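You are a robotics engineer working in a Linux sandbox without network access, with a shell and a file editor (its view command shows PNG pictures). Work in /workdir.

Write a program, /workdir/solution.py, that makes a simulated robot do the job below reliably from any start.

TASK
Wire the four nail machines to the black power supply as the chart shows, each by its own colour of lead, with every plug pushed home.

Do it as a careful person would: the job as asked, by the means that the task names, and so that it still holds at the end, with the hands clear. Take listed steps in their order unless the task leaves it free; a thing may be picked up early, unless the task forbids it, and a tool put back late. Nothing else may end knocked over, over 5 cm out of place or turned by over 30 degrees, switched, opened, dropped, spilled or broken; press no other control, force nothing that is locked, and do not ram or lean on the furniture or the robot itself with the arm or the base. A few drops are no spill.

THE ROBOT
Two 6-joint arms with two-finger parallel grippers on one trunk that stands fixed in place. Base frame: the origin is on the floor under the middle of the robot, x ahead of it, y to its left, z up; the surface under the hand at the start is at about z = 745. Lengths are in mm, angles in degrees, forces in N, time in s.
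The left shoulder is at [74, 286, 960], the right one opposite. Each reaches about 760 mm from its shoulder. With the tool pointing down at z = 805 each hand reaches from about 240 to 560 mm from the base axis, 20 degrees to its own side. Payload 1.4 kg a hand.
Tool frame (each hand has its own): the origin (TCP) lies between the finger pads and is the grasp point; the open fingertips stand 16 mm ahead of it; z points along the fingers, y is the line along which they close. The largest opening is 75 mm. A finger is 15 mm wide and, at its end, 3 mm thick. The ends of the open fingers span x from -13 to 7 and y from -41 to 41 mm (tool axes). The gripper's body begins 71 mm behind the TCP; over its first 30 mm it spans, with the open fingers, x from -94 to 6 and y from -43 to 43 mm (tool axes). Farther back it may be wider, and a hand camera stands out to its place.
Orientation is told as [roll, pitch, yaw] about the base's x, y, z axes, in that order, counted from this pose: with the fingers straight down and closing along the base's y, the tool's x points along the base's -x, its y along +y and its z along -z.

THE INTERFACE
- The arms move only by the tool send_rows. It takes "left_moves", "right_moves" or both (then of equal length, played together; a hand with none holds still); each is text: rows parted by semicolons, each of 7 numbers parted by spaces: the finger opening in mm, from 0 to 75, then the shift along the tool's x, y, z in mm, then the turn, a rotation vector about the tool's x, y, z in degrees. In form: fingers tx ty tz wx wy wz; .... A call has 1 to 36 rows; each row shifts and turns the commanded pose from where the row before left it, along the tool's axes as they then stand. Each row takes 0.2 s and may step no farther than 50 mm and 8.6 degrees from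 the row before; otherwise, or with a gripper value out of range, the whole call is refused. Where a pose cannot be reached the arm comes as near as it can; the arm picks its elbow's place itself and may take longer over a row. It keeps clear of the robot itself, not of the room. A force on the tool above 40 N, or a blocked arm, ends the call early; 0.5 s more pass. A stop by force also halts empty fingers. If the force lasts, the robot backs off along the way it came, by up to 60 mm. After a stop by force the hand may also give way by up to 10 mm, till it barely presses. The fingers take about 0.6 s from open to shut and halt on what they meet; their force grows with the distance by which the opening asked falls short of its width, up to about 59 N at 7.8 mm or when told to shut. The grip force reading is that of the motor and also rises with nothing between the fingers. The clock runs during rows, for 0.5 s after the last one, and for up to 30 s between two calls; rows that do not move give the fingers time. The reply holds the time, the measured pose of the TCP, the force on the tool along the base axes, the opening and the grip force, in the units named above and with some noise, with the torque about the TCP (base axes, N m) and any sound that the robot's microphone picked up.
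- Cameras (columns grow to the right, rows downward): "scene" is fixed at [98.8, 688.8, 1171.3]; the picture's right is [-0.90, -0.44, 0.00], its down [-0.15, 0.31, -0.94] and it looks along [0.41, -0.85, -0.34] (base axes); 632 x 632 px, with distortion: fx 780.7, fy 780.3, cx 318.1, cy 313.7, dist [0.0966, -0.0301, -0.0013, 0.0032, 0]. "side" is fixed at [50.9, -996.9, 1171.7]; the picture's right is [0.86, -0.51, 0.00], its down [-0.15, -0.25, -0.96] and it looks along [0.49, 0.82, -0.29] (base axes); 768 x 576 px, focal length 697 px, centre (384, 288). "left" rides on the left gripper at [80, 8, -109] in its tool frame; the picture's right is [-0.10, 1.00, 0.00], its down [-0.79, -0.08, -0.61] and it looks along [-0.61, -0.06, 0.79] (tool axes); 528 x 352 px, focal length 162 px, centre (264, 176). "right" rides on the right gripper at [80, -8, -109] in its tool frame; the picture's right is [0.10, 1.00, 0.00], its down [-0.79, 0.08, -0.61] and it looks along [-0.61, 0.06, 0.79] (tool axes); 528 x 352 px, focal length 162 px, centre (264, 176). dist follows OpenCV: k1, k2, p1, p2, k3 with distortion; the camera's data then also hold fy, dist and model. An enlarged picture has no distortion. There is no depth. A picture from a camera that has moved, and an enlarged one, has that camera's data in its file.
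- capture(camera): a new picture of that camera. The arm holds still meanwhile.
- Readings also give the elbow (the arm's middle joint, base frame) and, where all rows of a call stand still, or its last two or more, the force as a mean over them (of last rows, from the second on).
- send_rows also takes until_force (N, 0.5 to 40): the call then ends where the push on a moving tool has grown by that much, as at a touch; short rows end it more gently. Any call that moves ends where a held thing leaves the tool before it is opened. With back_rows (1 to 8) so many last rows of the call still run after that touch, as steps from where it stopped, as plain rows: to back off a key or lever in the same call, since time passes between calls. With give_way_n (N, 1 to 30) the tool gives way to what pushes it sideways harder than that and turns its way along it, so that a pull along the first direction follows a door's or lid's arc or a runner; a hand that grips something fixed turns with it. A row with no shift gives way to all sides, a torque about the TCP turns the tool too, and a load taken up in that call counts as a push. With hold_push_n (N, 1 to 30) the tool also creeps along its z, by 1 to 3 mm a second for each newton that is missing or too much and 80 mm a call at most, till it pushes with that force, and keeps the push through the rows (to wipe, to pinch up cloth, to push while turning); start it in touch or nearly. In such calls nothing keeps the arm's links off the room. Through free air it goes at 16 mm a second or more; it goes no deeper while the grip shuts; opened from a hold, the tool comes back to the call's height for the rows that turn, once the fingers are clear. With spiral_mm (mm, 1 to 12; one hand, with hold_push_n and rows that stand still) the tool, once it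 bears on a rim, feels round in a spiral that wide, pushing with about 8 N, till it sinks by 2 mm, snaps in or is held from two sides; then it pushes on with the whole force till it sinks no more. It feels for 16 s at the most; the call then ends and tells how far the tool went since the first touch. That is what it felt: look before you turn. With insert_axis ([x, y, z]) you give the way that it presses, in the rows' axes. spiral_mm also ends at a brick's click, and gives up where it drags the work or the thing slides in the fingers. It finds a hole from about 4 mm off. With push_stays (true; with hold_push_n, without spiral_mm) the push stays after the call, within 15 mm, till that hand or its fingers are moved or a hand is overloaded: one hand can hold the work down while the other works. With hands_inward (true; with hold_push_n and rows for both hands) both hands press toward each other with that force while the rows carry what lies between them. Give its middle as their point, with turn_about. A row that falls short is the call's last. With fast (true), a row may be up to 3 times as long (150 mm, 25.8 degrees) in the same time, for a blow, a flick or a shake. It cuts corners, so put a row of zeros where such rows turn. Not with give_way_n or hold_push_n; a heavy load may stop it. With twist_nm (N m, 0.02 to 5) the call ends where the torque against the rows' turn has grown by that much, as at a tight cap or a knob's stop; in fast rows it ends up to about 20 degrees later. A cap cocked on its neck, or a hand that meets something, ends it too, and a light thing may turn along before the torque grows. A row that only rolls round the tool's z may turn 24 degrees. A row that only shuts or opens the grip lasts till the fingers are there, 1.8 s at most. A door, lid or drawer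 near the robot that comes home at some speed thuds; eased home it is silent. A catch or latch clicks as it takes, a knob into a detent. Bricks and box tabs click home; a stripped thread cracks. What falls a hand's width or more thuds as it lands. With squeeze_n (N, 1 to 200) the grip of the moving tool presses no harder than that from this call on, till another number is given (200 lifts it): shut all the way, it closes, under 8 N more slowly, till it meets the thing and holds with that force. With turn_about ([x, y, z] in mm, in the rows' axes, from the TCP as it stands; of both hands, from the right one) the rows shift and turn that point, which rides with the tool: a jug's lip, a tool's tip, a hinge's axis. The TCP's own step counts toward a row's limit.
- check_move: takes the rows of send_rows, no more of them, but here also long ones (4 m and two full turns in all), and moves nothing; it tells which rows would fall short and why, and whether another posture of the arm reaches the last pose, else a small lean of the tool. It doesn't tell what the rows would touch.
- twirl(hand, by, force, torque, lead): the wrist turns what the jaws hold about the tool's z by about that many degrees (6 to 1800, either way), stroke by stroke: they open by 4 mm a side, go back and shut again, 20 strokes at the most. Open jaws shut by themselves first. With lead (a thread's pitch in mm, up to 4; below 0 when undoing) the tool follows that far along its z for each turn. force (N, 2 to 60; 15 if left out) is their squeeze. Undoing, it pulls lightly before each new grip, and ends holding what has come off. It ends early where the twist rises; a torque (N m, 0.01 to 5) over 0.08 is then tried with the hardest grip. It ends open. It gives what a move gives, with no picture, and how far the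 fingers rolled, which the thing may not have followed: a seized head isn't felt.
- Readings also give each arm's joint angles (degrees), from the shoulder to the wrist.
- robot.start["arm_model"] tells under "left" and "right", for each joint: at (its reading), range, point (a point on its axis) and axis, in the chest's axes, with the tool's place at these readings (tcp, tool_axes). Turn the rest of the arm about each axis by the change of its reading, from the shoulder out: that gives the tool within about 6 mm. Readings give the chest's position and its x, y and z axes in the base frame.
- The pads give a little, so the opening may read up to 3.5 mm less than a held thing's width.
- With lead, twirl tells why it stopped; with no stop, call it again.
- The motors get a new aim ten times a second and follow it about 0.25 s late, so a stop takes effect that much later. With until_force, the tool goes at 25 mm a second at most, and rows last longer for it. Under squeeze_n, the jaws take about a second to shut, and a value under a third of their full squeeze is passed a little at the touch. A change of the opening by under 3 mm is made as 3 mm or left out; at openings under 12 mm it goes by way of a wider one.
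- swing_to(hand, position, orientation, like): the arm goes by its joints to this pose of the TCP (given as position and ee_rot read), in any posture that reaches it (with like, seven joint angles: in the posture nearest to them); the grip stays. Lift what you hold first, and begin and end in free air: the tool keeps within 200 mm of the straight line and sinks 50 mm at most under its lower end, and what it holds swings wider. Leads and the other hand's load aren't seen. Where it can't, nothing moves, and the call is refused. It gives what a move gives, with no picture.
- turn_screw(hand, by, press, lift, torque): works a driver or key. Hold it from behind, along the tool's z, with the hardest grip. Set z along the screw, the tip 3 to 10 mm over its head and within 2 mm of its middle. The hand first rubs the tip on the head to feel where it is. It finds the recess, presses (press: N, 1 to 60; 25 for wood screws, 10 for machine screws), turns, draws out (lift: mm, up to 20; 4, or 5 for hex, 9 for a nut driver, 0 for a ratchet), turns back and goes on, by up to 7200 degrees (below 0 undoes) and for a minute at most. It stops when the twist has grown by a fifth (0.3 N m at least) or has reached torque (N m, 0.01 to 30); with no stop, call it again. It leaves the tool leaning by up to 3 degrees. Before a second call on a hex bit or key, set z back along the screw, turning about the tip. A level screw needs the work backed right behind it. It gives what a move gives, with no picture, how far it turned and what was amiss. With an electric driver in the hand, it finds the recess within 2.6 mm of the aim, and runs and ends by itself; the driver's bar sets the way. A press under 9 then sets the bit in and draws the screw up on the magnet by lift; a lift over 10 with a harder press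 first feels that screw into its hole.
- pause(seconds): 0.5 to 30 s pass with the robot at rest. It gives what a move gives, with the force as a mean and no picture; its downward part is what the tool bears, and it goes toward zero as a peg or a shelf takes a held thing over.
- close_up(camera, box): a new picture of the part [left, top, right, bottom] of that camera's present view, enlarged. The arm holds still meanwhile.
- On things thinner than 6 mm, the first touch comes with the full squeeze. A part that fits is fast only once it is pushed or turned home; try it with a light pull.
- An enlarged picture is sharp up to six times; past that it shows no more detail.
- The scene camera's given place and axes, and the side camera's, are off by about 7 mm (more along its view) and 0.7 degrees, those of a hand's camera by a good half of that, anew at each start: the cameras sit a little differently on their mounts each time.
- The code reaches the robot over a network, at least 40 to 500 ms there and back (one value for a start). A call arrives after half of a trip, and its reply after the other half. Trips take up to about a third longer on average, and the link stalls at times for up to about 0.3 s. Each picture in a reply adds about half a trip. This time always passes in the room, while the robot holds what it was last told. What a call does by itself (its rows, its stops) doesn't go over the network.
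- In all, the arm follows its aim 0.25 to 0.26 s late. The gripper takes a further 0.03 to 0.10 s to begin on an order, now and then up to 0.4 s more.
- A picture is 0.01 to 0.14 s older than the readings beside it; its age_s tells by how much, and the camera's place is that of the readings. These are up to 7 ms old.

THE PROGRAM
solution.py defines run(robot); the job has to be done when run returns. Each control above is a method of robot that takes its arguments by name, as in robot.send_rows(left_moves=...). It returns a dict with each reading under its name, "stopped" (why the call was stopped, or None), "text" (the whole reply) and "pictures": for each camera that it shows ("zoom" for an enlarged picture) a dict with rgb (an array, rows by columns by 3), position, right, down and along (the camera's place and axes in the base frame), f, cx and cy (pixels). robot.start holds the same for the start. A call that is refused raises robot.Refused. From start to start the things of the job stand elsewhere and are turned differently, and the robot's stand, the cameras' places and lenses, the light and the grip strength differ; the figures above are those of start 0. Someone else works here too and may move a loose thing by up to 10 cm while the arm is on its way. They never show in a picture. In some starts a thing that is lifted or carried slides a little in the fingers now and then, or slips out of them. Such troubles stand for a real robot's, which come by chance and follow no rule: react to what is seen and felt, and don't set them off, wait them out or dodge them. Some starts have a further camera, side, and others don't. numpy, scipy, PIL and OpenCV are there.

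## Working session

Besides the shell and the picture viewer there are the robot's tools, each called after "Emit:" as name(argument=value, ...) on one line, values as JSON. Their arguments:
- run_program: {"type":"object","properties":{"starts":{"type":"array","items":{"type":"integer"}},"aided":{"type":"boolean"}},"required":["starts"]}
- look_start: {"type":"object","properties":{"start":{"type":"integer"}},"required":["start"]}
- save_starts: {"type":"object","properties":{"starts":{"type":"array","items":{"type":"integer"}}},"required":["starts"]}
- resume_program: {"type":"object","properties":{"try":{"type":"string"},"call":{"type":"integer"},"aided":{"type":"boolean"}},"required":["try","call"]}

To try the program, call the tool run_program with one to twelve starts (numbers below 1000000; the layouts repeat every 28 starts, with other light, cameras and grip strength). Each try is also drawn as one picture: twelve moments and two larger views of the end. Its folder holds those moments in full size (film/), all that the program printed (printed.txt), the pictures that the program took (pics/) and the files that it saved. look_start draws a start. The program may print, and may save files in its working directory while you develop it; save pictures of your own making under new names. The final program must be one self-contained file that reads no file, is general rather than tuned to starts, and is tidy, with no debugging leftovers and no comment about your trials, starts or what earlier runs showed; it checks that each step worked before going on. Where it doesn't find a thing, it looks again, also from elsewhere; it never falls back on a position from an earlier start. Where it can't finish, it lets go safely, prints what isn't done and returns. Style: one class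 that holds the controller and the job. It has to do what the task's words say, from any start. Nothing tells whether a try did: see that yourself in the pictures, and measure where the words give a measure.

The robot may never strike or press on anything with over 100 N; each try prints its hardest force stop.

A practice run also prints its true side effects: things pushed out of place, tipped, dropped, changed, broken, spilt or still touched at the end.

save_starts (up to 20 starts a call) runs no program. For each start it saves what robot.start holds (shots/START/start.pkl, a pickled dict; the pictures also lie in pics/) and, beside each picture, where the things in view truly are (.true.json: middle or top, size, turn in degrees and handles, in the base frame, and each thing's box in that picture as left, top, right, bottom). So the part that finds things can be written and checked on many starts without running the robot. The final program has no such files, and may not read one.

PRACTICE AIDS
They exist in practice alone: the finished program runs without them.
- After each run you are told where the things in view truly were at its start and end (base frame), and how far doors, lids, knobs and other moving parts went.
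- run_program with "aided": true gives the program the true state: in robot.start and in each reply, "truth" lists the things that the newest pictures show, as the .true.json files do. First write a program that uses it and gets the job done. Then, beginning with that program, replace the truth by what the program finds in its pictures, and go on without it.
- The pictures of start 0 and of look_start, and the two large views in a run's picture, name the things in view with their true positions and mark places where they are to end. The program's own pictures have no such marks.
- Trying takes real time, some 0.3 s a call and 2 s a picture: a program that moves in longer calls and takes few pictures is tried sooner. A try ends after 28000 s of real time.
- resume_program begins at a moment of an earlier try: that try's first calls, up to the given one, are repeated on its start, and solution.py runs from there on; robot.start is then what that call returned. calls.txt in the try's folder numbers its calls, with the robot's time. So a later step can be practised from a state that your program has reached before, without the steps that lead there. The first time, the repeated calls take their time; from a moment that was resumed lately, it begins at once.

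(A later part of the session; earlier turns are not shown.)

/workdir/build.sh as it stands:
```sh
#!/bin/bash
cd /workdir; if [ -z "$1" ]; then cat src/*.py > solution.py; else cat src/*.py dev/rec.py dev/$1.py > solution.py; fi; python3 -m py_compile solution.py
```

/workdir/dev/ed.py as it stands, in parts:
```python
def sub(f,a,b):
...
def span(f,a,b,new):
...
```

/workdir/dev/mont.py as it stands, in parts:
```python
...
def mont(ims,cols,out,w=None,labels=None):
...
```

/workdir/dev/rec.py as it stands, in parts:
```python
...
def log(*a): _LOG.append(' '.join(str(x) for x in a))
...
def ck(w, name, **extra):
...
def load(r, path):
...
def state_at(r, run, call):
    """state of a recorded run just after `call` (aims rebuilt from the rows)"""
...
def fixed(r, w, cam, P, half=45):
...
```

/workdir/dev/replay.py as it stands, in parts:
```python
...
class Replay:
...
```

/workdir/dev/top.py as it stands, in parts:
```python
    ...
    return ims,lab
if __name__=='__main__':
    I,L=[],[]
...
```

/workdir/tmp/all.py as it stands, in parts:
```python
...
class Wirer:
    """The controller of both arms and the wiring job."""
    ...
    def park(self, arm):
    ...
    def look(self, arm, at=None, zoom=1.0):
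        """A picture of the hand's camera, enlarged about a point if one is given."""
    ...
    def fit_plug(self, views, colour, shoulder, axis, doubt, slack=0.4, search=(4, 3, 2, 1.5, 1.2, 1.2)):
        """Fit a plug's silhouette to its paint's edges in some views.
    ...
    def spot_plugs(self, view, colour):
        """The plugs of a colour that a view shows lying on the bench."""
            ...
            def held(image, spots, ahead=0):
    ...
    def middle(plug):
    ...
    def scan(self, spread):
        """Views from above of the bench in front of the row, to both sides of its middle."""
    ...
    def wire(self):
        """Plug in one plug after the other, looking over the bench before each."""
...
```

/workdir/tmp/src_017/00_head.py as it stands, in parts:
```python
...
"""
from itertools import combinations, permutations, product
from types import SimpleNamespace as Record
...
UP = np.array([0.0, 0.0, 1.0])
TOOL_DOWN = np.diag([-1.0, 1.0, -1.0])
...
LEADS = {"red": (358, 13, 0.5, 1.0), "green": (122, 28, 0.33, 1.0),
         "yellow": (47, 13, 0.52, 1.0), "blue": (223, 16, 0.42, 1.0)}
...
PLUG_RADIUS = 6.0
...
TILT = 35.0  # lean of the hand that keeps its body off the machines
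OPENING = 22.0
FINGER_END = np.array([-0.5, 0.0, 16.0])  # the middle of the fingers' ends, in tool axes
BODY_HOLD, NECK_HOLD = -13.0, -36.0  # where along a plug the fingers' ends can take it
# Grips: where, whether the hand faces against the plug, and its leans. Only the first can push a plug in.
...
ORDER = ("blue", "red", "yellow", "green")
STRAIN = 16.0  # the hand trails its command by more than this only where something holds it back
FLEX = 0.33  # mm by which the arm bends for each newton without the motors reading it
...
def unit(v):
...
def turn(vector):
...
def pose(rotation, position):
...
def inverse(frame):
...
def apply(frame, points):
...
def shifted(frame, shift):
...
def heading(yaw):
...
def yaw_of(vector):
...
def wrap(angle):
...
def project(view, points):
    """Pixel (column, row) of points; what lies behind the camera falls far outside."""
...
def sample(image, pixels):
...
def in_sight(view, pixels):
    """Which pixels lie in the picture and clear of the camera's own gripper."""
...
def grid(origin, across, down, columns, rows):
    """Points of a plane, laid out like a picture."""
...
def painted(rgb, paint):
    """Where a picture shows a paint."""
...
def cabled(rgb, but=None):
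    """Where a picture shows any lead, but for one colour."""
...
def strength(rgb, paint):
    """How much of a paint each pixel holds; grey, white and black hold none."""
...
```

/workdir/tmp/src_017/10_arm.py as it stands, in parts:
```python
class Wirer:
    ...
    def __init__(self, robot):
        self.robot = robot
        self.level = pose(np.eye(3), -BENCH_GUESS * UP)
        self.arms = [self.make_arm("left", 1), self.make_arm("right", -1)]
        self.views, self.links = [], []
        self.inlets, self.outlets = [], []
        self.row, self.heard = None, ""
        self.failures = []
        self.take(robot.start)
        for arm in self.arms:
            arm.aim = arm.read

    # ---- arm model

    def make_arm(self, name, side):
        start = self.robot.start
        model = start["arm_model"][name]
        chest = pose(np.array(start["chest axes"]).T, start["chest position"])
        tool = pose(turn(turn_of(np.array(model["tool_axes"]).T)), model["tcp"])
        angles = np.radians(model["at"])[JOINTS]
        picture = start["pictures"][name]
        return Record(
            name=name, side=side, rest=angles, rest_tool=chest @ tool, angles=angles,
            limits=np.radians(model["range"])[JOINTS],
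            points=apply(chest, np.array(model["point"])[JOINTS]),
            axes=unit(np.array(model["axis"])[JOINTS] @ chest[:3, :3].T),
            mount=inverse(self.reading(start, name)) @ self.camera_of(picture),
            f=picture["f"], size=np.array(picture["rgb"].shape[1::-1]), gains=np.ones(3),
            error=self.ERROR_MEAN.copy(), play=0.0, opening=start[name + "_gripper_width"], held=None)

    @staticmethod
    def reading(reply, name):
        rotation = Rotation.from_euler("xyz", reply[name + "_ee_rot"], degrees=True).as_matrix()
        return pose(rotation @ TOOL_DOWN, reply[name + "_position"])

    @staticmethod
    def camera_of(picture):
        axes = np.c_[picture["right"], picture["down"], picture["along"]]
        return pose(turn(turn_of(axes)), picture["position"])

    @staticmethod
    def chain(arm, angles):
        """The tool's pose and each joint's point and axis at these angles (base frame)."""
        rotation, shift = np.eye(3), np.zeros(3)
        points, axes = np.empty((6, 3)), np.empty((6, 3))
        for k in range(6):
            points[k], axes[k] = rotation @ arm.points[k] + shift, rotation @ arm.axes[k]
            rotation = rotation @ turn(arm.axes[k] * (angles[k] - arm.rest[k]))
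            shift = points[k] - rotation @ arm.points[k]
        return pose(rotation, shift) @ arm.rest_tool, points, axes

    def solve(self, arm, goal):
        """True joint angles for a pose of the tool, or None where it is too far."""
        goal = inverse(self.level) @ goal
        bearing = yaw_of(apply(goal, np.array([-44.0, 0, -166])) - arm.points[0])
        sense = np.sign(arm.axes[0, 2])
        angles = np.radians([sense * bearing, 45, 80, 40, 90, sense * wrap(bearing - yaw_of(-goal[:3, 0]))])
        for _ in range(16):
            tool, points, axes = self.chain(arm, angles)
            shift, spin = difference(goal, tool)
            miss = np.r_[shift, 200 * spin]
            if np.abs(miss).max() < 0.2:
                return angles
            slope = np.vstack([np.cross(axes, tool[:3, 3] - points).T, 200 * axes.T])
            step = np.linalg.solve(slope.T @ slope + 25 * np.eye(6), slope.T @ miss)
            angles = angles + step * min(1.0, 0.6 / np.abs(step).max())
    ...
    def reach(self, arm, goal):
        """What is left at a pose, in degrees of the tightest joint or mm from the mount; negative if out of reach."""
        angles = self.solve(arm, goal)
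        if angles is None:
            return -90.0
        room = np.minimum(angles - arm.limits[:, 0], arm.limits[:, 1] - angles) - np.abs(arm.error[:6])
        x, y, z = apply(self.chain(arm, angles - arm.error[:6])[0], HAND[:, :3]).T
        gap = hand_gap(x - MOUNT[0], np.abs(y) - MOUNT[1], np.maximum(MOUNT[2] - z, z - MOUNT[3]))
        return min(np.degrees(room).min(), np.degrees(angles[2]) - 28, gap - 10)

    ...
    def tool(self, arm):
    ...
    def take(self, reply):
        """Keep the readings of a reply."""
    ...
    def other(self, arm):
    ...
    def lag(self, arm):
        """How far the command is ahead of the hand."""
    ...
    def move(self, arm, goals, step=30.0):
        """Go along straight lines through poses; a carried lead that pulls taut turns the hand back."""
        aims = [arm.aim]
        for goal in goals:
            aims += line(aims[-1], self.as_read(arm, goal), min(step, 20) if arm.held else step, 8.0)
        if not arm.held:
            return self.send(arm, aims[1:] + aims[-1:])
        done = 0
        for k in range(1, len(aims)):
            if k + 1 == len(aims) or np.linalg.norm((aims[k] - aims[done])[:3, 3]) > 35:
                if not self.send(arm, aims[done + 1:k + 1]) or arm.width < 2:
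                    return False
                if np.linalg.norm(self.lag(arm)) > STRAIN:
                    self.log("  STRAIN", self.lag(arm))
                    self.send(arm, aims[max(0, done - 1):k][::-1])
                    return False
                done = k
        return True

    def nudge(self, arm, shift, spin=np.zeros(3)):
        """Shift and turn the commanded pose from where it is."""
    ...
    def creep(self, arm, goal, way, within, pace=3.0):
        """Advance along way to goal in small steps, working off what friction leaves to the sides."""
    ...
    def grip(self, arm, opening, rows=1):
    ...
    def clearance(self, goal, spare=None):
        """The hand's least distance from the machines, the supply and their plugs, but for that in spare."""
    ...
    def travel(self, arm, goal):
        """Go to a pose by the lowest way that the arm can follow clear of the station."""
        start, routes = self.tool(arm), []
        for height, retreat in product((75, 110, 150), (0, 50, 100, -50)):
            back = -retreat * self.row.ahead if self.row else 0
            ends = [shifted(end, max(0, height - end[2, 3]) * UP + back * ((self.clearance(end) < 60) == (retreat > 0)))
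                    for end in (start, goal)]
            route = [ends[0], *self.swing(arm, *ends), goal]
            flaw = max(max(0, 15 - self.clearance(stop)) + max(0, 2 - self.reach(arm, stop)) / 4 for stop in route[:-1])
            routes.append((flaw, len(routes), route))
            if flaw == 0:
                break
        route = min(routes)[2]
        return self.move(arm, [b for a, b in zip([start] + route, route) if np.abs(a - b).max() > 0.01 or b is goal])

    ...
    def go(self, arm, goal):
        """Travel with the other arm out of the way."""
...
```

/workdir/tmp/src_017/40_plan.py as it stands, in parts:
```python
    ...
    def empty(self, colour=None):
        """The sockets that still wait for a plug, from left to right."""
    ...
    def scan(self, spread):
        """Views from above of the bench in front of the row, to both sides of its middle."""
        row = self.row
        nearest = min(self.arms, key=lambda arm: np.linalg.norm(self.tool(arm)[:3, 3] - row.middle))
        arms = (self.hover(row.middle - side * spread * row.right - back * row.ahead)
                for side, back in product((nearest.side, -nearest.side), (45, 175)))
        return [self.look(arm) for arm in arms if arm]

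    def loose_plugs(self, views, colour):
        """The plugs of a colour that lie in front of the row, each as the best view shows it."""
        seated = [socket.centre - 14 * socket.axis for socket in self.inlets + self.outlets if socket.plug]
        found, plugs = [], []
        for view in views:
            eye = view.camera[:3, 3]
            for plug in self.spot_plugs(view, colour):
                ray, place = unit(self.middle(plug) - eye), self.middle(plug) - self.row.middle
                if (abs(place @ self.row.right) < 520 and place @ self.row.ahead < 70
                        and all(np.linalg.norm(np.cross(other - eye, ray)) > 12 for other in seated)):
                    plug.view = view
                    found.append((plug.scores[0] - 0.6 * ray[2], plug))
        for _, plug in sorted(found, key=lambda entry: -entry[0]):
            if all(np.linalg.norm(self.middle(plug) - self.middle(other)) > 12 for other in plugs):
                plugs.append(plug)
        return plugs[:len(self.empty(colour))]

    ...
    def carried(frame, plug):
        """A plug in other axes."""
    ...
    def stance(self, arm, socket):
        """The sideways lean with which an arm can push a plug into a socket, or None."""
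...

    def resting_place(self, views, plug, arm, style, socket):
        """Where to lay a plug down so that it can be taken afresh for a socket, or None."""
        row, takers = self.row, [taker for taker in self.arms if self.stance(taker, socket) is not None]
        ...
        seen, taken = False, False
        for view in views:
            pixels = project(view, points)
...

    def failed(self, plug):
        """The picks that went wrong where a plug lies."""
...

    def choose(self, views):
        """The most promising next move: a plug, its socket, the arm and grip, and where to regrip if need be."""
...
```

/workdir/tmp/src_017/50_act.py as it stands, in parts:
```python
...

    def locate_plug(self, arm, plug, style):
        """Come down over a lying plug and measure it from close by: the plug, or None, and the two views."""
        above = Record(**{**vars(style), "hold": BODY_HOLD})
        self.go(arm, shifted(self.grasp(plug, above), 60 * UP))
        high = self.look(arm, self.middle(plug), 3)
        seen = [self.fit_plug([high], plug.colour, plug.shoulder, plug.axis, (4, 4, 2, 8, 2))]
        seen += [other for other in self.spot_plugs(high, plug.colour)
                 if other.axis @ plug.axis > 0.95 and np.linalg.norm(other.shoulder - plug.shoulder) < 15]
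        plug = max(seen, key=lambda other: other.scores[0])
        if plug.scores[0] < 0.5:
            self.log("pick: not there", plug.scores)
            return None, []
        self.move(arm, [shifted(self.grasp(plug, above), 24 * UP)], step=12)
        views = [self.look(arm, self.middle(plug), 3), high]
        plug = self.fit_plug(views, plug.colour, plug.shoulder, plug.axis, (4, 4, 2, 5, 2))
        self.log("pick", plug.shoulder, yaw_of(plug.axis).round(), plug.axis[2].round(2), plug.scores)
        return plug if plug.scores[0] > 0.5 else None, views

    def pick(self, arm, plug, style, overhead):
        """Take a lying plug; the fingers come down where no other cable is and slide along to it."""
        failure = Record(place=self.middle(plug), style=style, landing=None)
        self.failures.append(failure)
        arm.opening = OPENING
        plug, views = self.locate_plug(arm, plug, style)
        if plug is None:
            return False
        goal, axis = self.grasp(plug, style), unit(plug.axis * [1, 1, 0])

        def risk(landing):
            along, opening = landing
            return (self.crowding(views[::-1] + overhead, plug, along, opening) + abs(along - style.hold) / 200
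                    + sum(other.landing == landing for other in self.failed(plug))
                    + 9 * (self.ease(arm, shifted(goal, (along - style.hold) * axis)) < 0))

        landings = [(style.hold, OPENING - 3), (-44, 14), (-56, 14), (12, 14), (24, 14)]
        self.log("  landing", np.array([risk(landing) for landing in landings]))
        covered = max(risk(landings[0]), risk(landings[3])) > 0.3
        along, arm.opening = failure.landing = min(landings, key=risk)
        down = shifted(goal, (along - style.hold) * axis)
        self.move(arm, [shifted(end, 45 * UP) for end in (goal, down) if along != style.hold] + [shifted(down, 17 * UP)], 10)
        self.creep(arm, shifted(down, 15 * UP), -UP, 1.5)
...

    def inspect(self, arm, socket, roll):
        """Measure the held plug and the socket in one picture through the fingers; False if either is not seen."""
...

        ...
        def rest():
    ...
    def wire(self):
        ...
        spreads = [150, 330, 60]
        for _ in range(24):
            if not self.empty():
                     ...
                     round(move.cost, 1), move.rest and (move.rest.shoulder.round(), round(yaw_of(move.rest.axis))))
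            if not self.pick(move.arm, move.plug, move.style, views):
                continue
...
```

View /workdir/tmp/m.png

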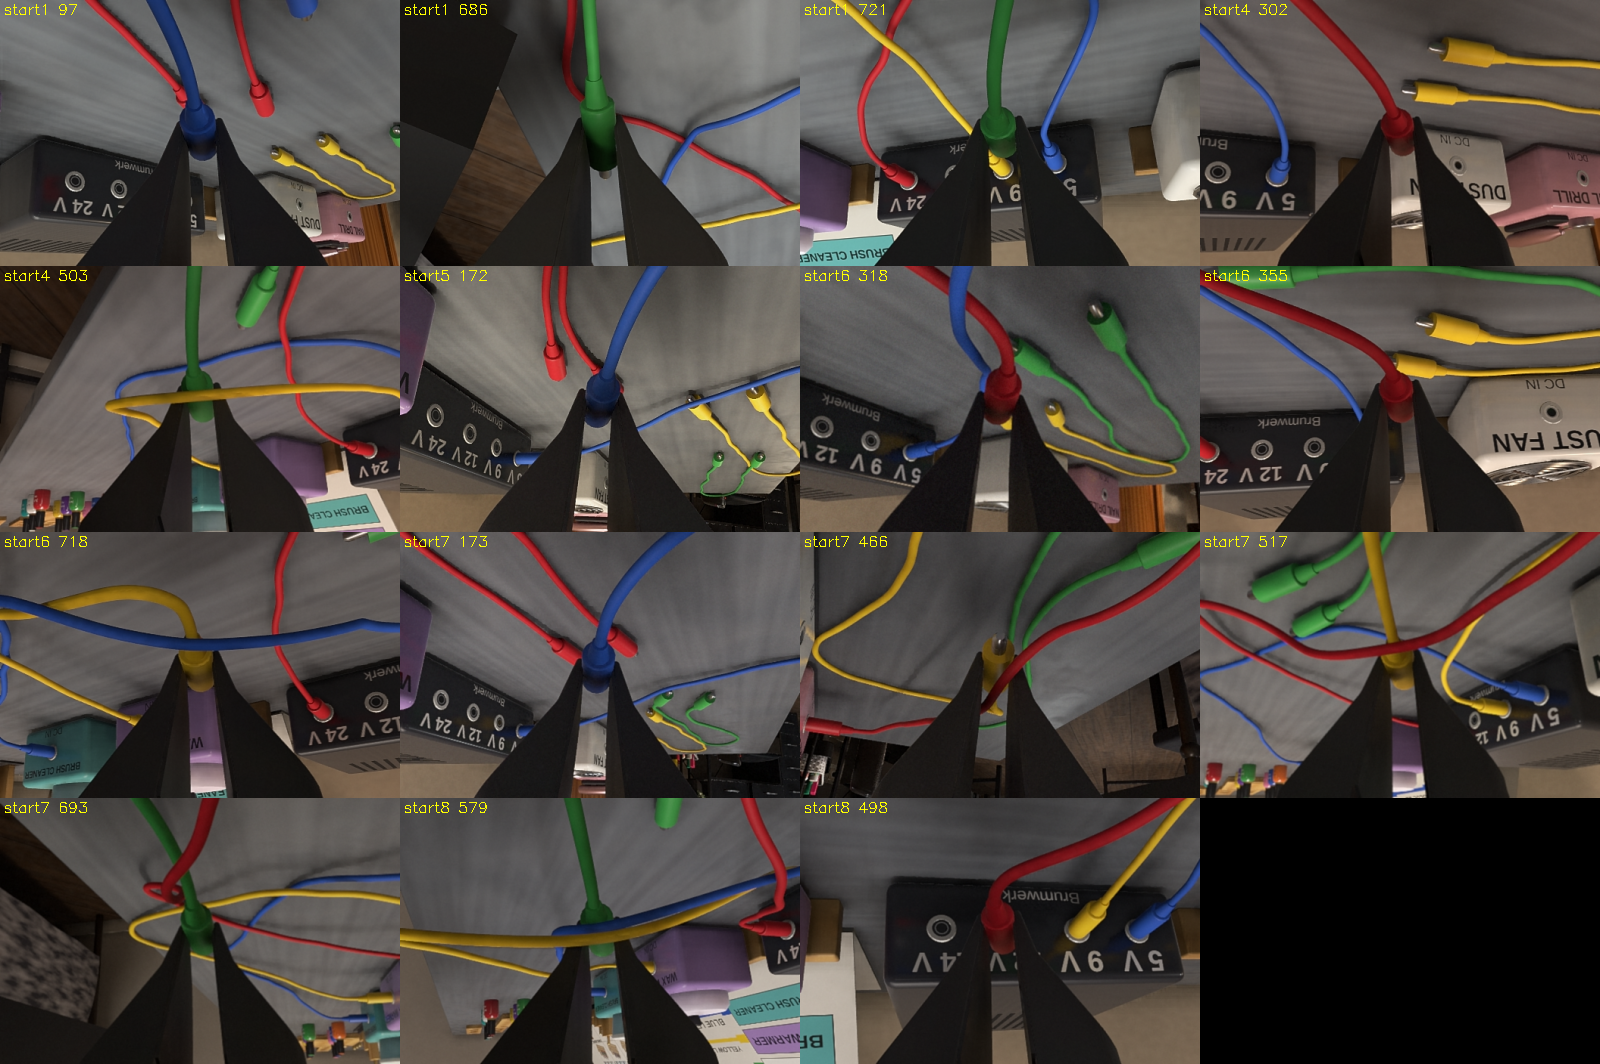

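```bash
cd /workdir && export OMP_NUM_THREADS=1 OPENBLAS_NUM_THREADS=1; cat dev/ed.py; cat > dev/e3.py <<'E'
import sys; sys.path.insert(0,'dev')
from ed import *
import os; os.chdir('/workdir')
def rd(f): return open('src/'+f).read()
def wr(f,s): open('src/'+f,'w').write(s)
def rep(f,a,b):
    s=rd(f); assert s.count(a)==1,(f,a,s.count(a)); wr(f,s.replace(a,b))
def between(f,a,b,new):
    s=rd(f); i=s.index(a); j=s.index(b,i) if b else len(s); wr(f,s[:i]+new+s[j:])
if __name__=='__main__':
    between('00_head.py','BODY_HOLD, NECK_HOLD','STRAIN = ','''BODY_HOLD = -13.0  # where along a plug the fingers' ends take it
# Grips: where along the lead, whether the hand faces against it, and its leans. Only the first can push a plug in.
PLUGGING = Record(hold=BODY_HOLD, flip=0, tilt=TILT, roll=0)
GRIPS = [PLUGGING] + [Record(hold=hold, flip=flip, tilt=tilt, roll=roll) for hold, flip, (tilt, roll) in product(
    (BODY_HOLD, -50, -65, -80, -100, -120, -145), (0, 180), ((5, 0), (25, 0), (8, 18), (8, -18)))]
''')
    rep('10_arm.py','opening=start[name + "_gripper_width"], held=None)','opening=start[name + "_gripper_width"], held=None, lost=False)')
    rep('10_arm.py','''                arm.aim = arm.read
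                return False
        return True
''','''                arm.aim, arm.lost = arm.read, True
                return False
        return True

    def regain(self, arm):
        """Make the commanded pose known again after the robot has changed it, by giving it outright in free air."""
        self.nudge(arm, max(0, 90 - self.tool(arm)[2, 3]) * UP)
        aim = arm.read
        angles = Rotation.from_matrix(aim[:3, :3] @ TOOL_DOWN).as_euler("xyz", degrees=True)
        with suppress(self.robot.Refused):
            self.take(self.robot.swing_to(hand=arm.name, position=aim[:3, 3].tolist(), orientation=angles.tolist(),
                                          like=np.insert(np.degrees(arm.angles), 2, 0).tolist()))
            arm.aim, arm.lost = aim, False
''')
    rep('10_arm.py','or arm.width < 2:','or arm.width < 1:')
    rep('10_arm.py','''        start, routes = self.tool(arm), []
''','''        if arm.lost and not arm.held:
            self.regain(arm)
        start, routes = self.tool(arm), []
''')
    rep('10_arm.py','gap - 10)','gap - 19)')
    rep('00_head.py','from itertools import combinations, permutations, product','from contextlib import suppress\nfrom itertools import permutations, product')
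    rep('40_plan.py','''        return [self.look(arm) for arm in arms if arm]
''','''        return [self.look(arm, self.tool(arm)[:3, 3] * [1, 1, 0], 1.5) for arm in arms if arm]

    def mosaic(self, views):
        """One view of the bench from straight above, each part taken from the view that shows it most steeply."""
        row = self.row
        points = grid(row.middle + 3 * UP, row.right, -row.ahead, np.arange(-560, 560), np.arange(-80, 320))
        rgb, steepest = np.zeros(points.shape, np.uint8), np.zeros(points.shape[:2])
        for view in views:
            pixels = project(view, points)
            steep = in_sight(view, pixels) * unit(view.camera[:3, 3] - points)[..., 2]
            rgb[steep > steepest] = sample(view.rgb, pixels)[steep > steepest]
            steepest = np.maximum(steepest, steep)
        return Record(rgb=rgb, seen=steepest > 0.6, f=1e5, centre=np.array([560, 80]),
                      camera=pose(np.c_[row.right, -row.ahead, -UP], row.middle + 1e5 * UP))
''')
    rep('40_plan.py','''                    plug.view = view
''','')
    between('40_plan.py','''    @staticmethod
    def crowding''','''    @staticmethod
    def grasp''','''    @staticmethod
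    def holds(bench, plug):
        """Follow a plug's lead; for each hold along it, a plug in line with it there and how hemmed in it is."""
        own = np.minimum(1, strength(bench.rgb, LEADS[plug.colour]) / 0.15)
        others = cabled(bench.rgb, plug.colour)
        track = cv2.GaussianBlur(np.maximum(own, 0.3 * others), (0, 0), 1.2)
        path, yaw = [plug.shoulder - along * plug.axis for along in range(36)], yaw_of(-plug.axis)
        bends = np.arange(-32, 33, 4)
        while len(path) < 210:
            ways = np.array([heading(yaw + bend) for bend in bends])
            ahead = path[-1] + ways[:, None] * np.arange(2, 15)[:, None]
            scores = sample(track, project(bench, ahead)).mean(1) - np.abs(bends) / 300
            if scores.max() < 0.25:
                break
            yaw += bends[scores.argmax()]
            path += [path[-1] + step * heading(yaw) for step in range(1, 6)]
        path = np.array(path)
        covered = sample(others * (cv2.dilate(own, np.ones((3, 3))) < 0.9), project(bench, path[None]))[0] > 0.5
        found = {}
        for k in {-int(style.hold) for style in GRIPS if 8 - style.hold < len(path)}:
            axis = unit((path[k - 8] - path[k + 8]) * [1, 1, 0])
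            landing = grid(path[k], axis, np.cross(UP, axis), np.arange(-8, 9), np.arange(-11, 12))
            found[-k] = Record(colour=plug.colour, shoulder=path[k] + k * axis, axis=axis, path=path,
                               crowding=min(1.0, sample(others, project(bench, landing)).sum() / 50),
                               pinned=covered[:k].any(), covered=covered[max(0, k - 8):k + 50].any())
        return found

''')
    between('40_plan.py','    def resting_place','    def failed','''    def resting_place(self, bench, move):
        """Where to lay a plug down so that it can be taken afresh for its socket, and at what cost; or None."""
        row, plug, socket = self.row, move.hold, move.socket
        takers = [taker for taker in self.arms if self.stance(taker, socket) is not None]
        room = cv2.distanceTransform((bench.seen & (cabled(bench.rgb) < 0.5)).astype(np.uint8), cv2.DIST_L2, 5)
        places = grid(row.middle + PLUG_RADIUS * UP, row.right, row.ahead, np.arange(-390, 391, 13), np.arange(-190, 20, 13))
        options = []
        for yaw in range(-90, 91, 15):
            axis = heading(yaw_of(row.ahead) + yaw)
            free = np.min([sample(room, project(bench, places + along * axis)) + spare
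                           for along, spare in ((0, 0), (18, 6), (-18, 6), (-45, 16))], axis=0)
            costs = (np.linalg.norm(places - self.middle(plug), axis=2) / 150 + np.maximum(0, 28 - free) / 5
                     + np.linalg.norm(places - socket.centre, axis=2) / 300 + abs(yaw) / 90
                     + abs(wrap(yaw_of(axis) - yaw_of(plug.axis))) / 250)
            options += [(cost, place + 14 * axis, axis) for cost, place in zip(costs[free > 6], places[free > 6])]
        spring = min(0.8, 0.4 + 0.2 * socket.regrips)
        for cost, shoulder, axis in sorted(options, key=lambda option: option[0])[:2500]:
            laid = Record(shoulder=shoulder, axis=axis, cost=cost)
            sprung = Record(shoulder=shoulder, axis=heading(yaw_of(axis) + spring * wrap(yaw_of(plug.axis) - yaw_of(axis))))
            if (self.ease(move.arm, self.grasp(laid, move.style)) > 3 and any(
                    all(self.ease(taker, self.grasp(lie, PLUGGING)) > 7 for lie in (sprung, laid)) for taker in takers)):
                return laid
        return None

''')
    between('40_plan.py','    def choose',None,'''    def moves(self, views, bench, inlet):
        """The ways to take a plug of a machine's lead, each with its cost; leads that lie by their machines go first."""
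        sockets = self.empty(inlet.colour)
        plugs = self.loose_plugs(views, inlet.colour) if sockets else []
        if len(plugs) == 2:
            right = np.cross(plugs[0].axis + plugs[1].axis, UP)
            plugs.sort(key=lambda plug: plug.shoulder @ right)
        for i, plug in enumerate(plugs):
            columns = np.nonzero(painted(bench.rgb, LEADS[inlet.colour]))[1]
            remoteness = abs(np.median(columns) - project(bench, inlet.centre)[0])
            holds, failures = self.holds(bench, plug), self.failed(plug)
            self.log("seen", plug.colour, *plug.shoulder[:2].round(), round(yaw_of(plug.axis)), plug.scores[0].round(2),
                     " ".join(f"{-k}:{h.crowding:.1f}" + "c" * int(h.covered) for k, h in sorted(holds.items())[::-1]))
            for arm, (j, socket) in product(self.arms, enumerate(sockets)):
                able = self.stance(arm, socket) is not None
                for style in (style for style in GRIPS if style.hold in holds):
                    hold, direct = holds[style.hold], able and style is PLUGGING
                    cost = (remoteness / 60 + 8 * len(sockets) + 5 * (len(plugs) == 2 and i != j)
                            + 20 * max(0, 0.7 - plug.scores[0]) + 7 * hold.crowding + 8 * hold.covered
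                            + (BODY_HOLD - style.hold) / 60 + style.flip / 180 + abs(style.roll) / 30
                            + (2 + socket.regrips) * (not direct)
                            + sum(0.5 + 2 * (failure.style.hold == style.hold) + 2 * (failure.style == style)
                                  for failure in failures))
                    yield Record(cost=cost, plug=plug, hold=hold, arm=arm, style=style, socket=socket, direct=direct)

    def choose(self, views):
        """The most promising next move: a plug, its socket, the arm and grip, and where to regrip if need be."""
        bench, best, searches = self.mosaic(views), None, 0
        moves = [move for inlet in self.inlets for move in self.moves(views, bench, inlet)]
        for move in sorted(moves, key=lambda move: move.cost):
            if best and move.cost >= best.cost:
                break
            ease = self.ease(move.arm, self.grasp(move.hold, move.style))
            if ease < 1 or (not move.direct and searches > (6 if best else 24)):
                continue
            searches += not move.direct
            move.rest = None if move.direct else self.resting_place(bench, move)
            move.cost += max(0, 5 - ease) / 5 + (move.rest.cost - 1 if move.rest else 0)
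            if (move.direct or move.rest) and not (best and best.cost <= move.cost):
                best = move
        return best
''')
    between('50_act.py','    def locate_plug','    def inspect','''    def locate_plug(self, arm, plug, style):
        """Come down over a lying plug and measure it from close by; None if it isn't there."""
        self.go(arm, shifted(self.grasp(plug, style), 60 * UP))
        high = self.look(arm, self.middle(plug), 3)
        seen = [self.fit_plug([high], plug.colour, plug.shoulder, plug.axis, (4, 4, 2, 8, 2))]
        seen += [other for other in self.spot_plugs(high, plug.colour)
                 if other.axis @ plug.axis > 0.95 and np.linalg.norm(other.shoulder - plug.shoulder) < 15]
        plug = max(seen, key=lambda other: other.scores[0])
        if plug.scores[0] < 0.5:
            self.log("pick: not there", plug.scores)
            return None
        self.move(arm, [shifted(self.grasp(plug, style), 24 * UP)], step=12)
        views = [self.look(arm, self.middle(plug), 3), high]
        plug = self.fit_plug(views, plug.colour, plug.shoulder, plug.axis, (4, 4, 2, 5, 2))
        self.log("pick", plug.shoulder, yaw_of(plug.axis).round(), plug.axis[2].round(2), plug.scores)
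        return plug if plug.scores[0] > 0.5 else None

    def locate_cable(self, arm, hold, style):
        """Come down over a stretch of cable and centre on it; None if it isn't there."""
        self.go(arm, shifted(self.grasp(hold, style), 35 * UP))
        spot, left = (hold.shoulder + style.hold * hold.axis) * [1, 1, 0] + 2 * UP, np.cross(UP, hold.axis)
        view, across = self.look(arm, spot, 3), np.arange(-12, 12.1, 0.5)
        points = grid(spot, left, hold.axis, across, np.arange(-6, 7))
        shares = painted(sample(view.rgb, project(view, points)), LEADS[hold.colour]).mean(0)
        scores = ndimage.gaussian_filter1d(shares, 3) - np.abs(across) / 60
        self.log("pick cable", across[scores.argmax()], scores.max().round(2))
        if scores.max() < 0.25:
            return None
        return Record(colour=hold.colour, shoulder=hold.shoulder + across[scores.argmax()] * left, axis=hold.axis)

    @staticmethod
    def dangle(style):
        """The height to which the fingers have to rise for a plug taken by its cable to hang free."""
        return 0 if style.hold == BODY_HOLD else min(25 - style.hold, 140)

    def lift(self, arm, start):
        """Raise a lead from a pose; False if two pictures on the way show another one coming along."""
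        turned = turn(np.radians(np.copysign(14, wrap(yaw_of(self.row.ahead) - yaw_of(-start[:3, 0])))) * UP)
        along = True
        for goal in (shifted(start, 25 * UP), pose(turned @ start[:3, :3], start[:3, 3] + 50 * UP)):
            if not self.move(arm, [goal]):
                return False
            ends = apply(self.tool(arm), FINGER_END)
            view = self.look(arm, ends, 3)
            across = view.tool[:3, 1]
            back = unit(np.cross(ends - view.camera[:3, 3], across))
            patch = sample(view.rgb, project(view, grid(ends, across, back, np.arange(-14, 14, 0.25), np.arange(-40, 40, 0.25))))
            cores = ndimage.distance_transform_edt(cabled(patch, arm.held.colour)) > 5
            along = along & ndimage.binary_dilation(cores, iterations=8)
        self.log("  lifted", along.sum() / 16)
        return along.sum() / 16 < 45

    def pick(self, move):
        """Take a lying lead by its plug or cable, draw it back from under other leads and lift it."""
        arm, style, tries = move.arm, move.style, len(self.failed(move.plug))
        by_plug = style.hold == BODY_HOLD
        self.failures.append(Record(place=self.middle(move.plug), style=style))
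        arm.opening = OPENING
        hold = self.locate_plug(arm, move.plug, style) if by_plug else self.locate_cable(arm, move.hold, style)
        if hold is None:
            return False
        goal, axis = self.grasp(hold, style), unit(hold.axis * [1, 1, 0])
        arm.opening = 19 if by_plug else 14
        self.move(arm, [shifted(goal, 17 * UP)], step=10)
        self.creep(arm, shifted(goal, 15 * UP), -UP, 1.5)
        self.creep(arm, goal, -UP, 2.0, pace=6)
        if not by_plug:
            self.nudge(arm, -3 * UP)
        if np.linalg.norm((self.tool(arm) - goal)[:3, 3]) < (4 if move.direct else 6):
            self.grip(arm, 0, 2)
        arm.held = self.carried(inverse(self.tool(arm)), hold)
        arm.held.shoulder[1] = arm.held.axis[1] = 0
        self.log("  width", arm.width, (self.tool(arm) - goal)[:3, 3], self.lag(arm))
        least, most = (9.5, 12.5) if by_plug else (1.0, 5.5)
        above = shifted(goal, max(8, self.dangle(style) - 25) * UP)
        ends = [shifted(above, -back * axis) for back in (50, 35, 25, 15, 8, 0)[int(by_plug) if move.hold.pinned else 3:]]
        end = next((end for end in ends if self.ease(arm, end) > 2), above)
        if least < arm.width < most and self.move(arm, [above, end][by_plug:], step=8 if by_plug else 20):
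            if self.lift(arm, end) or (tries > 2 and arm.width > least):
                self.failures.pop()
                return True
            self.move(arm, [above, shifted(goal, 4 * UP)])
        self.let_go(arm)
        return False

    def let_go(self, arm):
        """Open the fingers and draw them out upward."""
        self.grip(arm, OPENING, 2)
        arm.held = None
        self.nudge(arm, 30 * UP - 15 * self.tool(arm)[:3, 2])

    def lay_down(self, arm, rest, style):
        """Put the held plug on the bench at rest, or where it is if its lead won't go that far."""
        if arm.width > 1:
            goal, hang = self.grasp(rest, style), self.dangle(style)
            starts = [shifted(goal, max(12, hang) * UP + lead * hang * rest.axis) for lead in (0.6, 0.3, 0)]
            start = next((start for start in starts if self.ease(arm, start) > 0), starts[-1])
            if not (self.go(arm, start) and self.move(arm, [shifted(goal, 12 * UP)])) and arm.width > 1:
                here = self.tool(arm)
                goal = shifted(here, (goal - here)[2, 3] * UP)
                while self.clearance(goal) < 8:
                    goal = shifted(goal, -10 * self.row.ahead)
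                self.move(arm, [shifted(goal, (here - goal)[2, 3] * UP), shifted(goal, 12 * UP)])
            if arm.width > 1:
                self.creep(arm, shifted(goal, UP), -UP, 6, pace=8)
        self.let_go(arm)

''')
    rep('50_act.py','self.pick(move.arm, move.plug, move.style, views)','self.pick(move)')
    rep('50_act.py','for _ in range(24):','for _ in range(36):')
E
python3 dev/e3.py && cat dev/dry.py dev/sm.py dev/lg.sh
```

```text
def sub(f,a,b):
    f='/workdir/src/'+f+'.py';s=open(f).read();assert s.count(a)==1,(s.count(a),a);open(f,'w').write(s.replace(a,b))
def span(f,a,b,new):
    f='/workdir/src/'+f+'.py';s=open(f).read();i=s.index(a);j=s.index(b,i+1) if b else len(s);open(f,'w').write(s[:i]+new+s[j:])
# dry run: survey replayed, then a fake robot that follows commands and repeats recorded pictures nearest in pose
from replay import *
run=sys.argv[1]
class Fake(Replay):
    def __init__(s,run):
        super().__init__(run);s.free=False
        s.pics=[(n,k,c) for n,k,c in s.calls if n in('capture','close_up')]
    def __getattr__(s,name):
        f=Replay.__getattr__(s,name)
        def g(**k):
            if not s.free: return f(**k)
            s.calls.append(0);r=dict(s.last);r.update(stopped=None,text='',heard='snap')
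            if name=='send_rows':
                for a in w.arms:
                    q=w.solve(a,w.level@a.aim)
                    r[a.name+'_position']=a.aim[:3,3];r[a.name+'_ee_rot']=Rotation.from_matrix(a.aim[:3,:3]@TOOL_DOWN).as_euler('xyz',degrees=True)
                    r[a.name+'_joint angles']=np.insert(np.degrees(a.angles if q is None else q),2,0);r[a.name+'_gripper_width']=a.opening or 10.8
                s.last=r
            elif name in('capture','close_up'):
                a=w.arms[k['camera']=='right'];key=a.name if name=='capture' else 'zoom'
                c=min((c for n,kk,c in s.pics if n==name and kk['camera']==a.name),key=lambda c:np.linalg.norm(c['pictures'][key]['position']-(a.read@a.mount)[:3,3]))
                r['pictures']={key:{**c['pictures'][key],'rgb':cv2.imdecode(c['pictures'][key]['rgb'],1)}}
            return r
        return g
r=Fake('runs/'+run);w=Wirer(r)
d=pickle.load(open(f'tmp/sv_{run}.pkl','rb'));d['robot']=r;w.__dict__.update(d);r.last=r.start;r.free=True
w.survey=lambda:True
N=[0]
def lg(s,*a):
    if a[0].strip() in('MOVE','press','review'): print(*a[:2],end='|')
Wirer.log=lg
w.work()
# one line per run: the moves and their outcomes
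import sys,re
for run in sys.argv[1:]:
    out=[]
    for l in open(f'/workdir/runs/{run}/log.txt'):
        p=l.split()
        if len(p)<2: continue
        if p[1]=='MOVE':
            s=re.search(r'\] (\w+) ?(\w*) (left|right)',l);g=[int(float(x)) for x in re.findall(r"': (-?[\d.]+)",l)]
            rel='None' not in l
            out.append(f" {p[0]}:{p[2][0].upper()}{s[2] if s[1]=='outlet' else s[1][0]}{s[3][0]}"+(f"~{'n' if g[0]<-20 else ''}{'f' if g[1] else ''}{g[2]}{'r' if g[3] else ''}" if rel else ''))
        elif p[1]=='width' and not 9.5<float(p[2])<11.4: out.append(f'(w{p[2]})')
        elif p[1]=='press': out.append('+' if p[3]=='True' else '(nosnap)')
        elif p[1]=='pick:': out.append('(gone)')
        elif p[1].isupper() and p[0]!='CK': out.append(f'({p[1]})')
        elif p[0]=='STOP': out.append('(STOP)')
    print(run[4:],re.sub(r'(\(\w+\))\1+',r'\1*',''.join(out)))
#!/bin/bash
# usage: lg.sh run pattern
grep -E "$2" runs/$1/log.txt | sed "s/array//g; s/np.float64//g; s/'hold': //; s/'flip': //; s/'tilt': //; s/'roll': //; s/  */ /g; s/\[ /[/g; s/\. / /g; s/\.\]/]/g; s/((\[/[/g" | cut -c1-${3:-170}
```

```bash
cd /workdir && export OMP_NUM_THREADS=1 OPENBLAS_NUM_THREADS=1; cat > dev/sm.py <<'E'
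# one line per run: the moves and their outcomes
import sys,re
for run in sys.argv[1:]:
    run=run.split('/')[-1];out=[]
    for l in open(f'/workdir/runs/{run}/log.txt'):
        p=l.split()
        if len(p)<2: continue
        if p[1]=='MOVE':
            s=re.search(r'\] (\w+) ?(\w*) (left|right)',l);g=[int(float(x)) for x in re.findall(r"': (-?[\d.]+)",l)]
            rel='None' not in l
            out.append(f" {p[0]}:{p[2][0].upper()}{s[2] if s[1]=='outlet' else s[1][0]}{s[3][0]}"+(f"~{-g[0] if g[0]<-20 else ''}{'f' if g[1] else ''}{'r' if g[3] else ''}" if rel else ''))
        elif p[1]=='width' and not (9.5<float(p[2])<12.5 if g[0]>-20 else 1<float(p[2])<5.5): out.append(f'(w{p[2]})')
        elif p[1]=='lifted' and p[2][0].isdigit() and float(p[2])>45: out.append('(cover)')
        elif p[1]=='press': out.append('+' if p[3]=='True' else '(nosnap)')
        elif p[1]=='pick:': out.append('(gone)')
        elif p[1].isupper() and p[0]!='CK': out.append(f'({p[1]})')
        elif p[0]=='STOP': out.append('(STOP)')
        elif p[0]=='Traceback': out.append('(CRASH)')
    print(run[4:],re.sub(r'(\(\w+\))\1+',r'\1*',''.join(out)))
E
cat > dev/ch.py <<'E'
# ch.py run:ck,...  re-run choose on recorded scans and draw it
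from replay import *
def scanviews(run,n):
    r=Replay('runs/'+run);w=Wirer.__new__(Wirer);w.__dict__,_=pickle.load(open(f'runs/{run}/ck_{n}.pkl','rb'));w.robot=r;r.i=n;vs=[]
    while len(vs)<4 and r.i<len(r.calls):
        nm,k,c=r.calls[r.i]
        if nm in('capture','close_up'): vs.append(w.look(w.arms[k['camera']=='right'],None if nm=='capture' else np.zeros(3),2))
        else: w.take(getattr(r,nm)())
    return w,vs
if __name__=='__main__':
  I,L=[],[]
  Wirer.log=lambda s,*a:None
  for a in sys.argv[1:]:
    run,sel=a.split(':')
    for n in sel.split(','):
        w,vs=scanviews(run,int(n));t=time.time();m=w.choose(vs);t=time.time()-t;b=w.mosaic(vs);im=b.rgb.copy()
        P=lambda p:tuple(project(b,p).round().astype(int).tolist())
        for c in LEADS:
            for p in w.loose_plugs(vs,c):
                for k,h in w.holds(b,p).items():
                    cv2.circle(im,P(h.shoulder+k*h.axis),4,(0,0,0) if h.covered else (255,0,255) if h.crowding>.2 else (255,255,255),1)
        if m:
            print(run,n,round(t),m.plug.colour,m.socket.name,m.arm.name,list(vars(m.style).values()),round(m.cost,1))
            cv2.circle(im,P(m.hold.shoulder+m.style.hold*m.hold.axis),12,(0,255,255),2)
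            if m.rest: cv2.arrowedLine(im,P(m.rest.shoulder-38*m.rest.axis),P(m.rest.shoulder),(0,255,255),2,tipLength=.3)
        I.append(im[:360,160:960,::-1].copy());L.append(f'{run} {n}')
  mont(I,2,'tmp/m.png',800,L)
E
python3 dev/ch.py 017_start5:82,450,565,724 017_start6:231,380 017_start9:335,485
```

```text
017_start5 82 4 green dust fan left [-13.0, 0, 35.0, 0] 18.1
017_start5 450 3 yellow wax warmer left [-50, 0, 5, 0] 16.9
017_start5 565 2 green dust fan left [-65, 0, 5, 0] 20.8
017_start5 724 1 green dust fan left [-65, 0, 5, 0] 19.2
017_start6 231 3 green outlet 3 left [-13.0, 0, 35.0, 0] 16.7
017_start6 380 2 green dust fan left [-13.0, 0, 35.0, 0] 17.0
017_start9 335 2 green outlet 3 left [-13.0, 0, 35.0, 0] 16.9
017_start9 485 2 green outlet 3 left [-13.0, 0, 35.0, 0] 10.9
```

View /workdir/tmp/m.png

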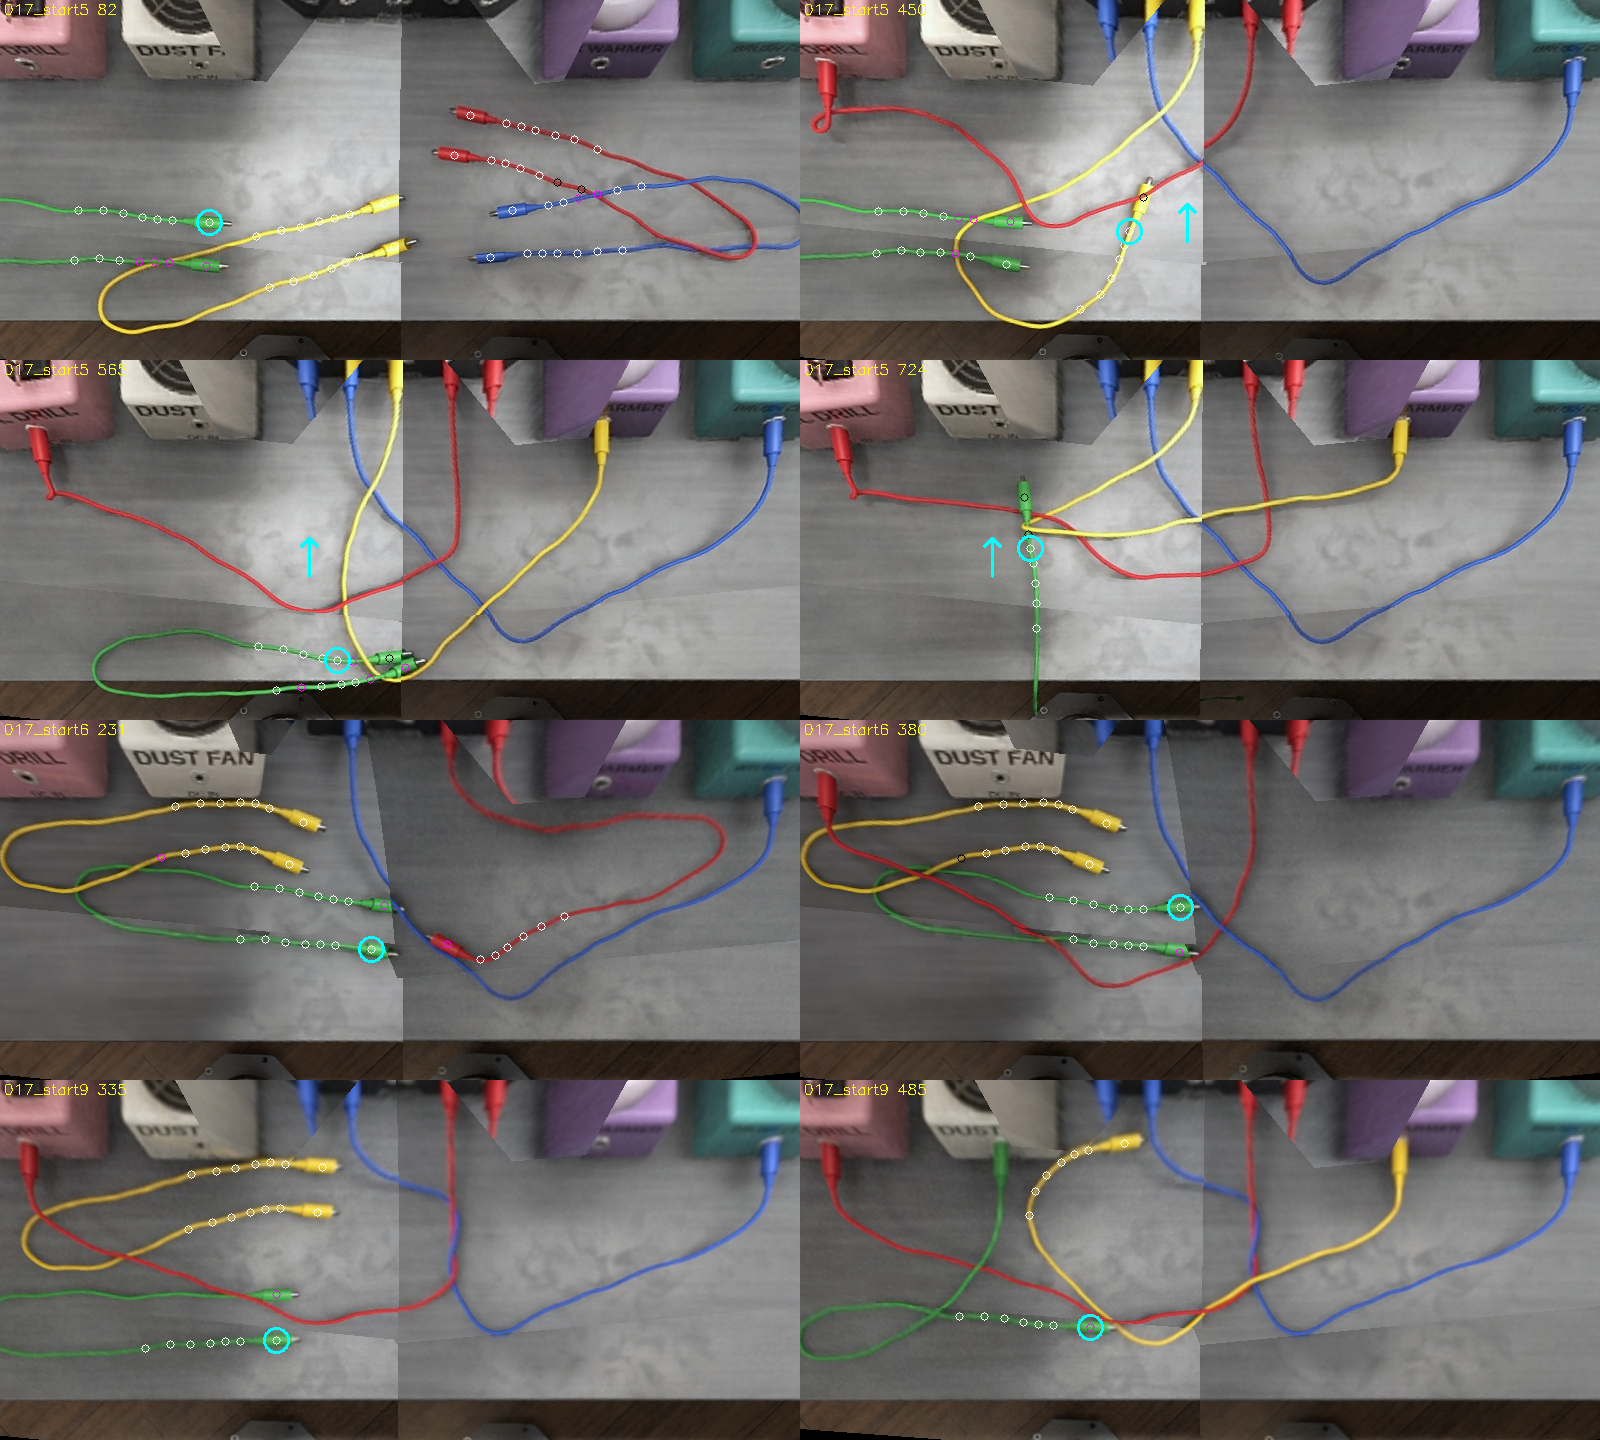

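```bash
cd /workdir && export OMP_NUM_THREADS=1 OPENBLAS_NUM_THREADS=1; python3 - <<'E'
import sys; sys.path.insert(0,'dev')
from ed import *
span('40_plan','        bends = np.arange(-32, 33, 4)','        found = {}','''        bends, unseen = np.arange(-32, 33, 4), 0
        while len(path) < 210 and unseen < 5:
            ways = np.array([heading(yaw + bend) for bend in bends])
            ahead = sample(track, project(bench, path[-1] + ways[:, None] * np.arange(2, 30)[:, None]))
            scores = ahead[:, :12].mean(1) + 0.3 * ahead.mean(1) - np.abs(bends) / 300
            unseen = (unseen + 1) * (scores.max() < 0.25)
            yaw += bends[scores.argmax()]
            path += [path[-1] + step * heading(yaw) for step in range(1, 6)]
        path = np.array(path[:len(path) - 5 * unseen])
        hidden = cv2.dilate(others, np.ones((5, 5))) * (cv2.dilate(own, np.ones((3, 3))) < 0.8)
        covered = sample(hidden, project(bench, path[None]))[0] > 0.5
''')
sub('40_plan','range(36)], yaw_of','range(38)], yaw_of')
E
cat > dev/y.py <<'E'
def main(r):
    w = state_at(r, RUN, CALL); w.run = RUN; w.failures = []
    for a in w.arms: a.lost = True
    lift = w.lift
    def spy(arm, start):
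        ok = lift(arm, start); fixed(r, w, 'scene', w.tool(arm)[:3, 3] - 40 * UP, 130); return ok
    w.lift = spy
    w.wire(); w.ck(); w.scan(150)
    for a in w.arms: w.park(a)
RUN, CALL = '017_start5', 450
E
./build.sh y; python3 dev/dry.py 013_start0 2>&1 | tail -c 400
```

```text
py", line 914, in hover
    self.go(arm, goal)
    ~~~~~~~^^^^^^^^^^^
  File "/workdir/tmp/all.py", line 465, in go
    return self.travel(arm, goal) or (not arm.held and self.travel(arm, goal))
           ~~~~~~~~~~~^^^^^^^^^^^
  File "/workdir/tmp/all.py", line 442, in travel
    if arm.lost and not arm.held:
       ^^^^^^^^
AttributeError: 'types.SimpleNamespace' object has no attribute 'lost'
```

```bash
cd /workdir && export OMP_NUM_THREADS=1 OPENBLAS_NUM_THREADS=1; sed -i 's/^w.survey=lambda:True/w.survey=lambda:True\nfor a in w.arms: a.lost=False/' dev/dry.py; timeout 200 python3 dev/dry.py 013_start0 2>&1 | tail -c 400
```

```text
(no output)
```

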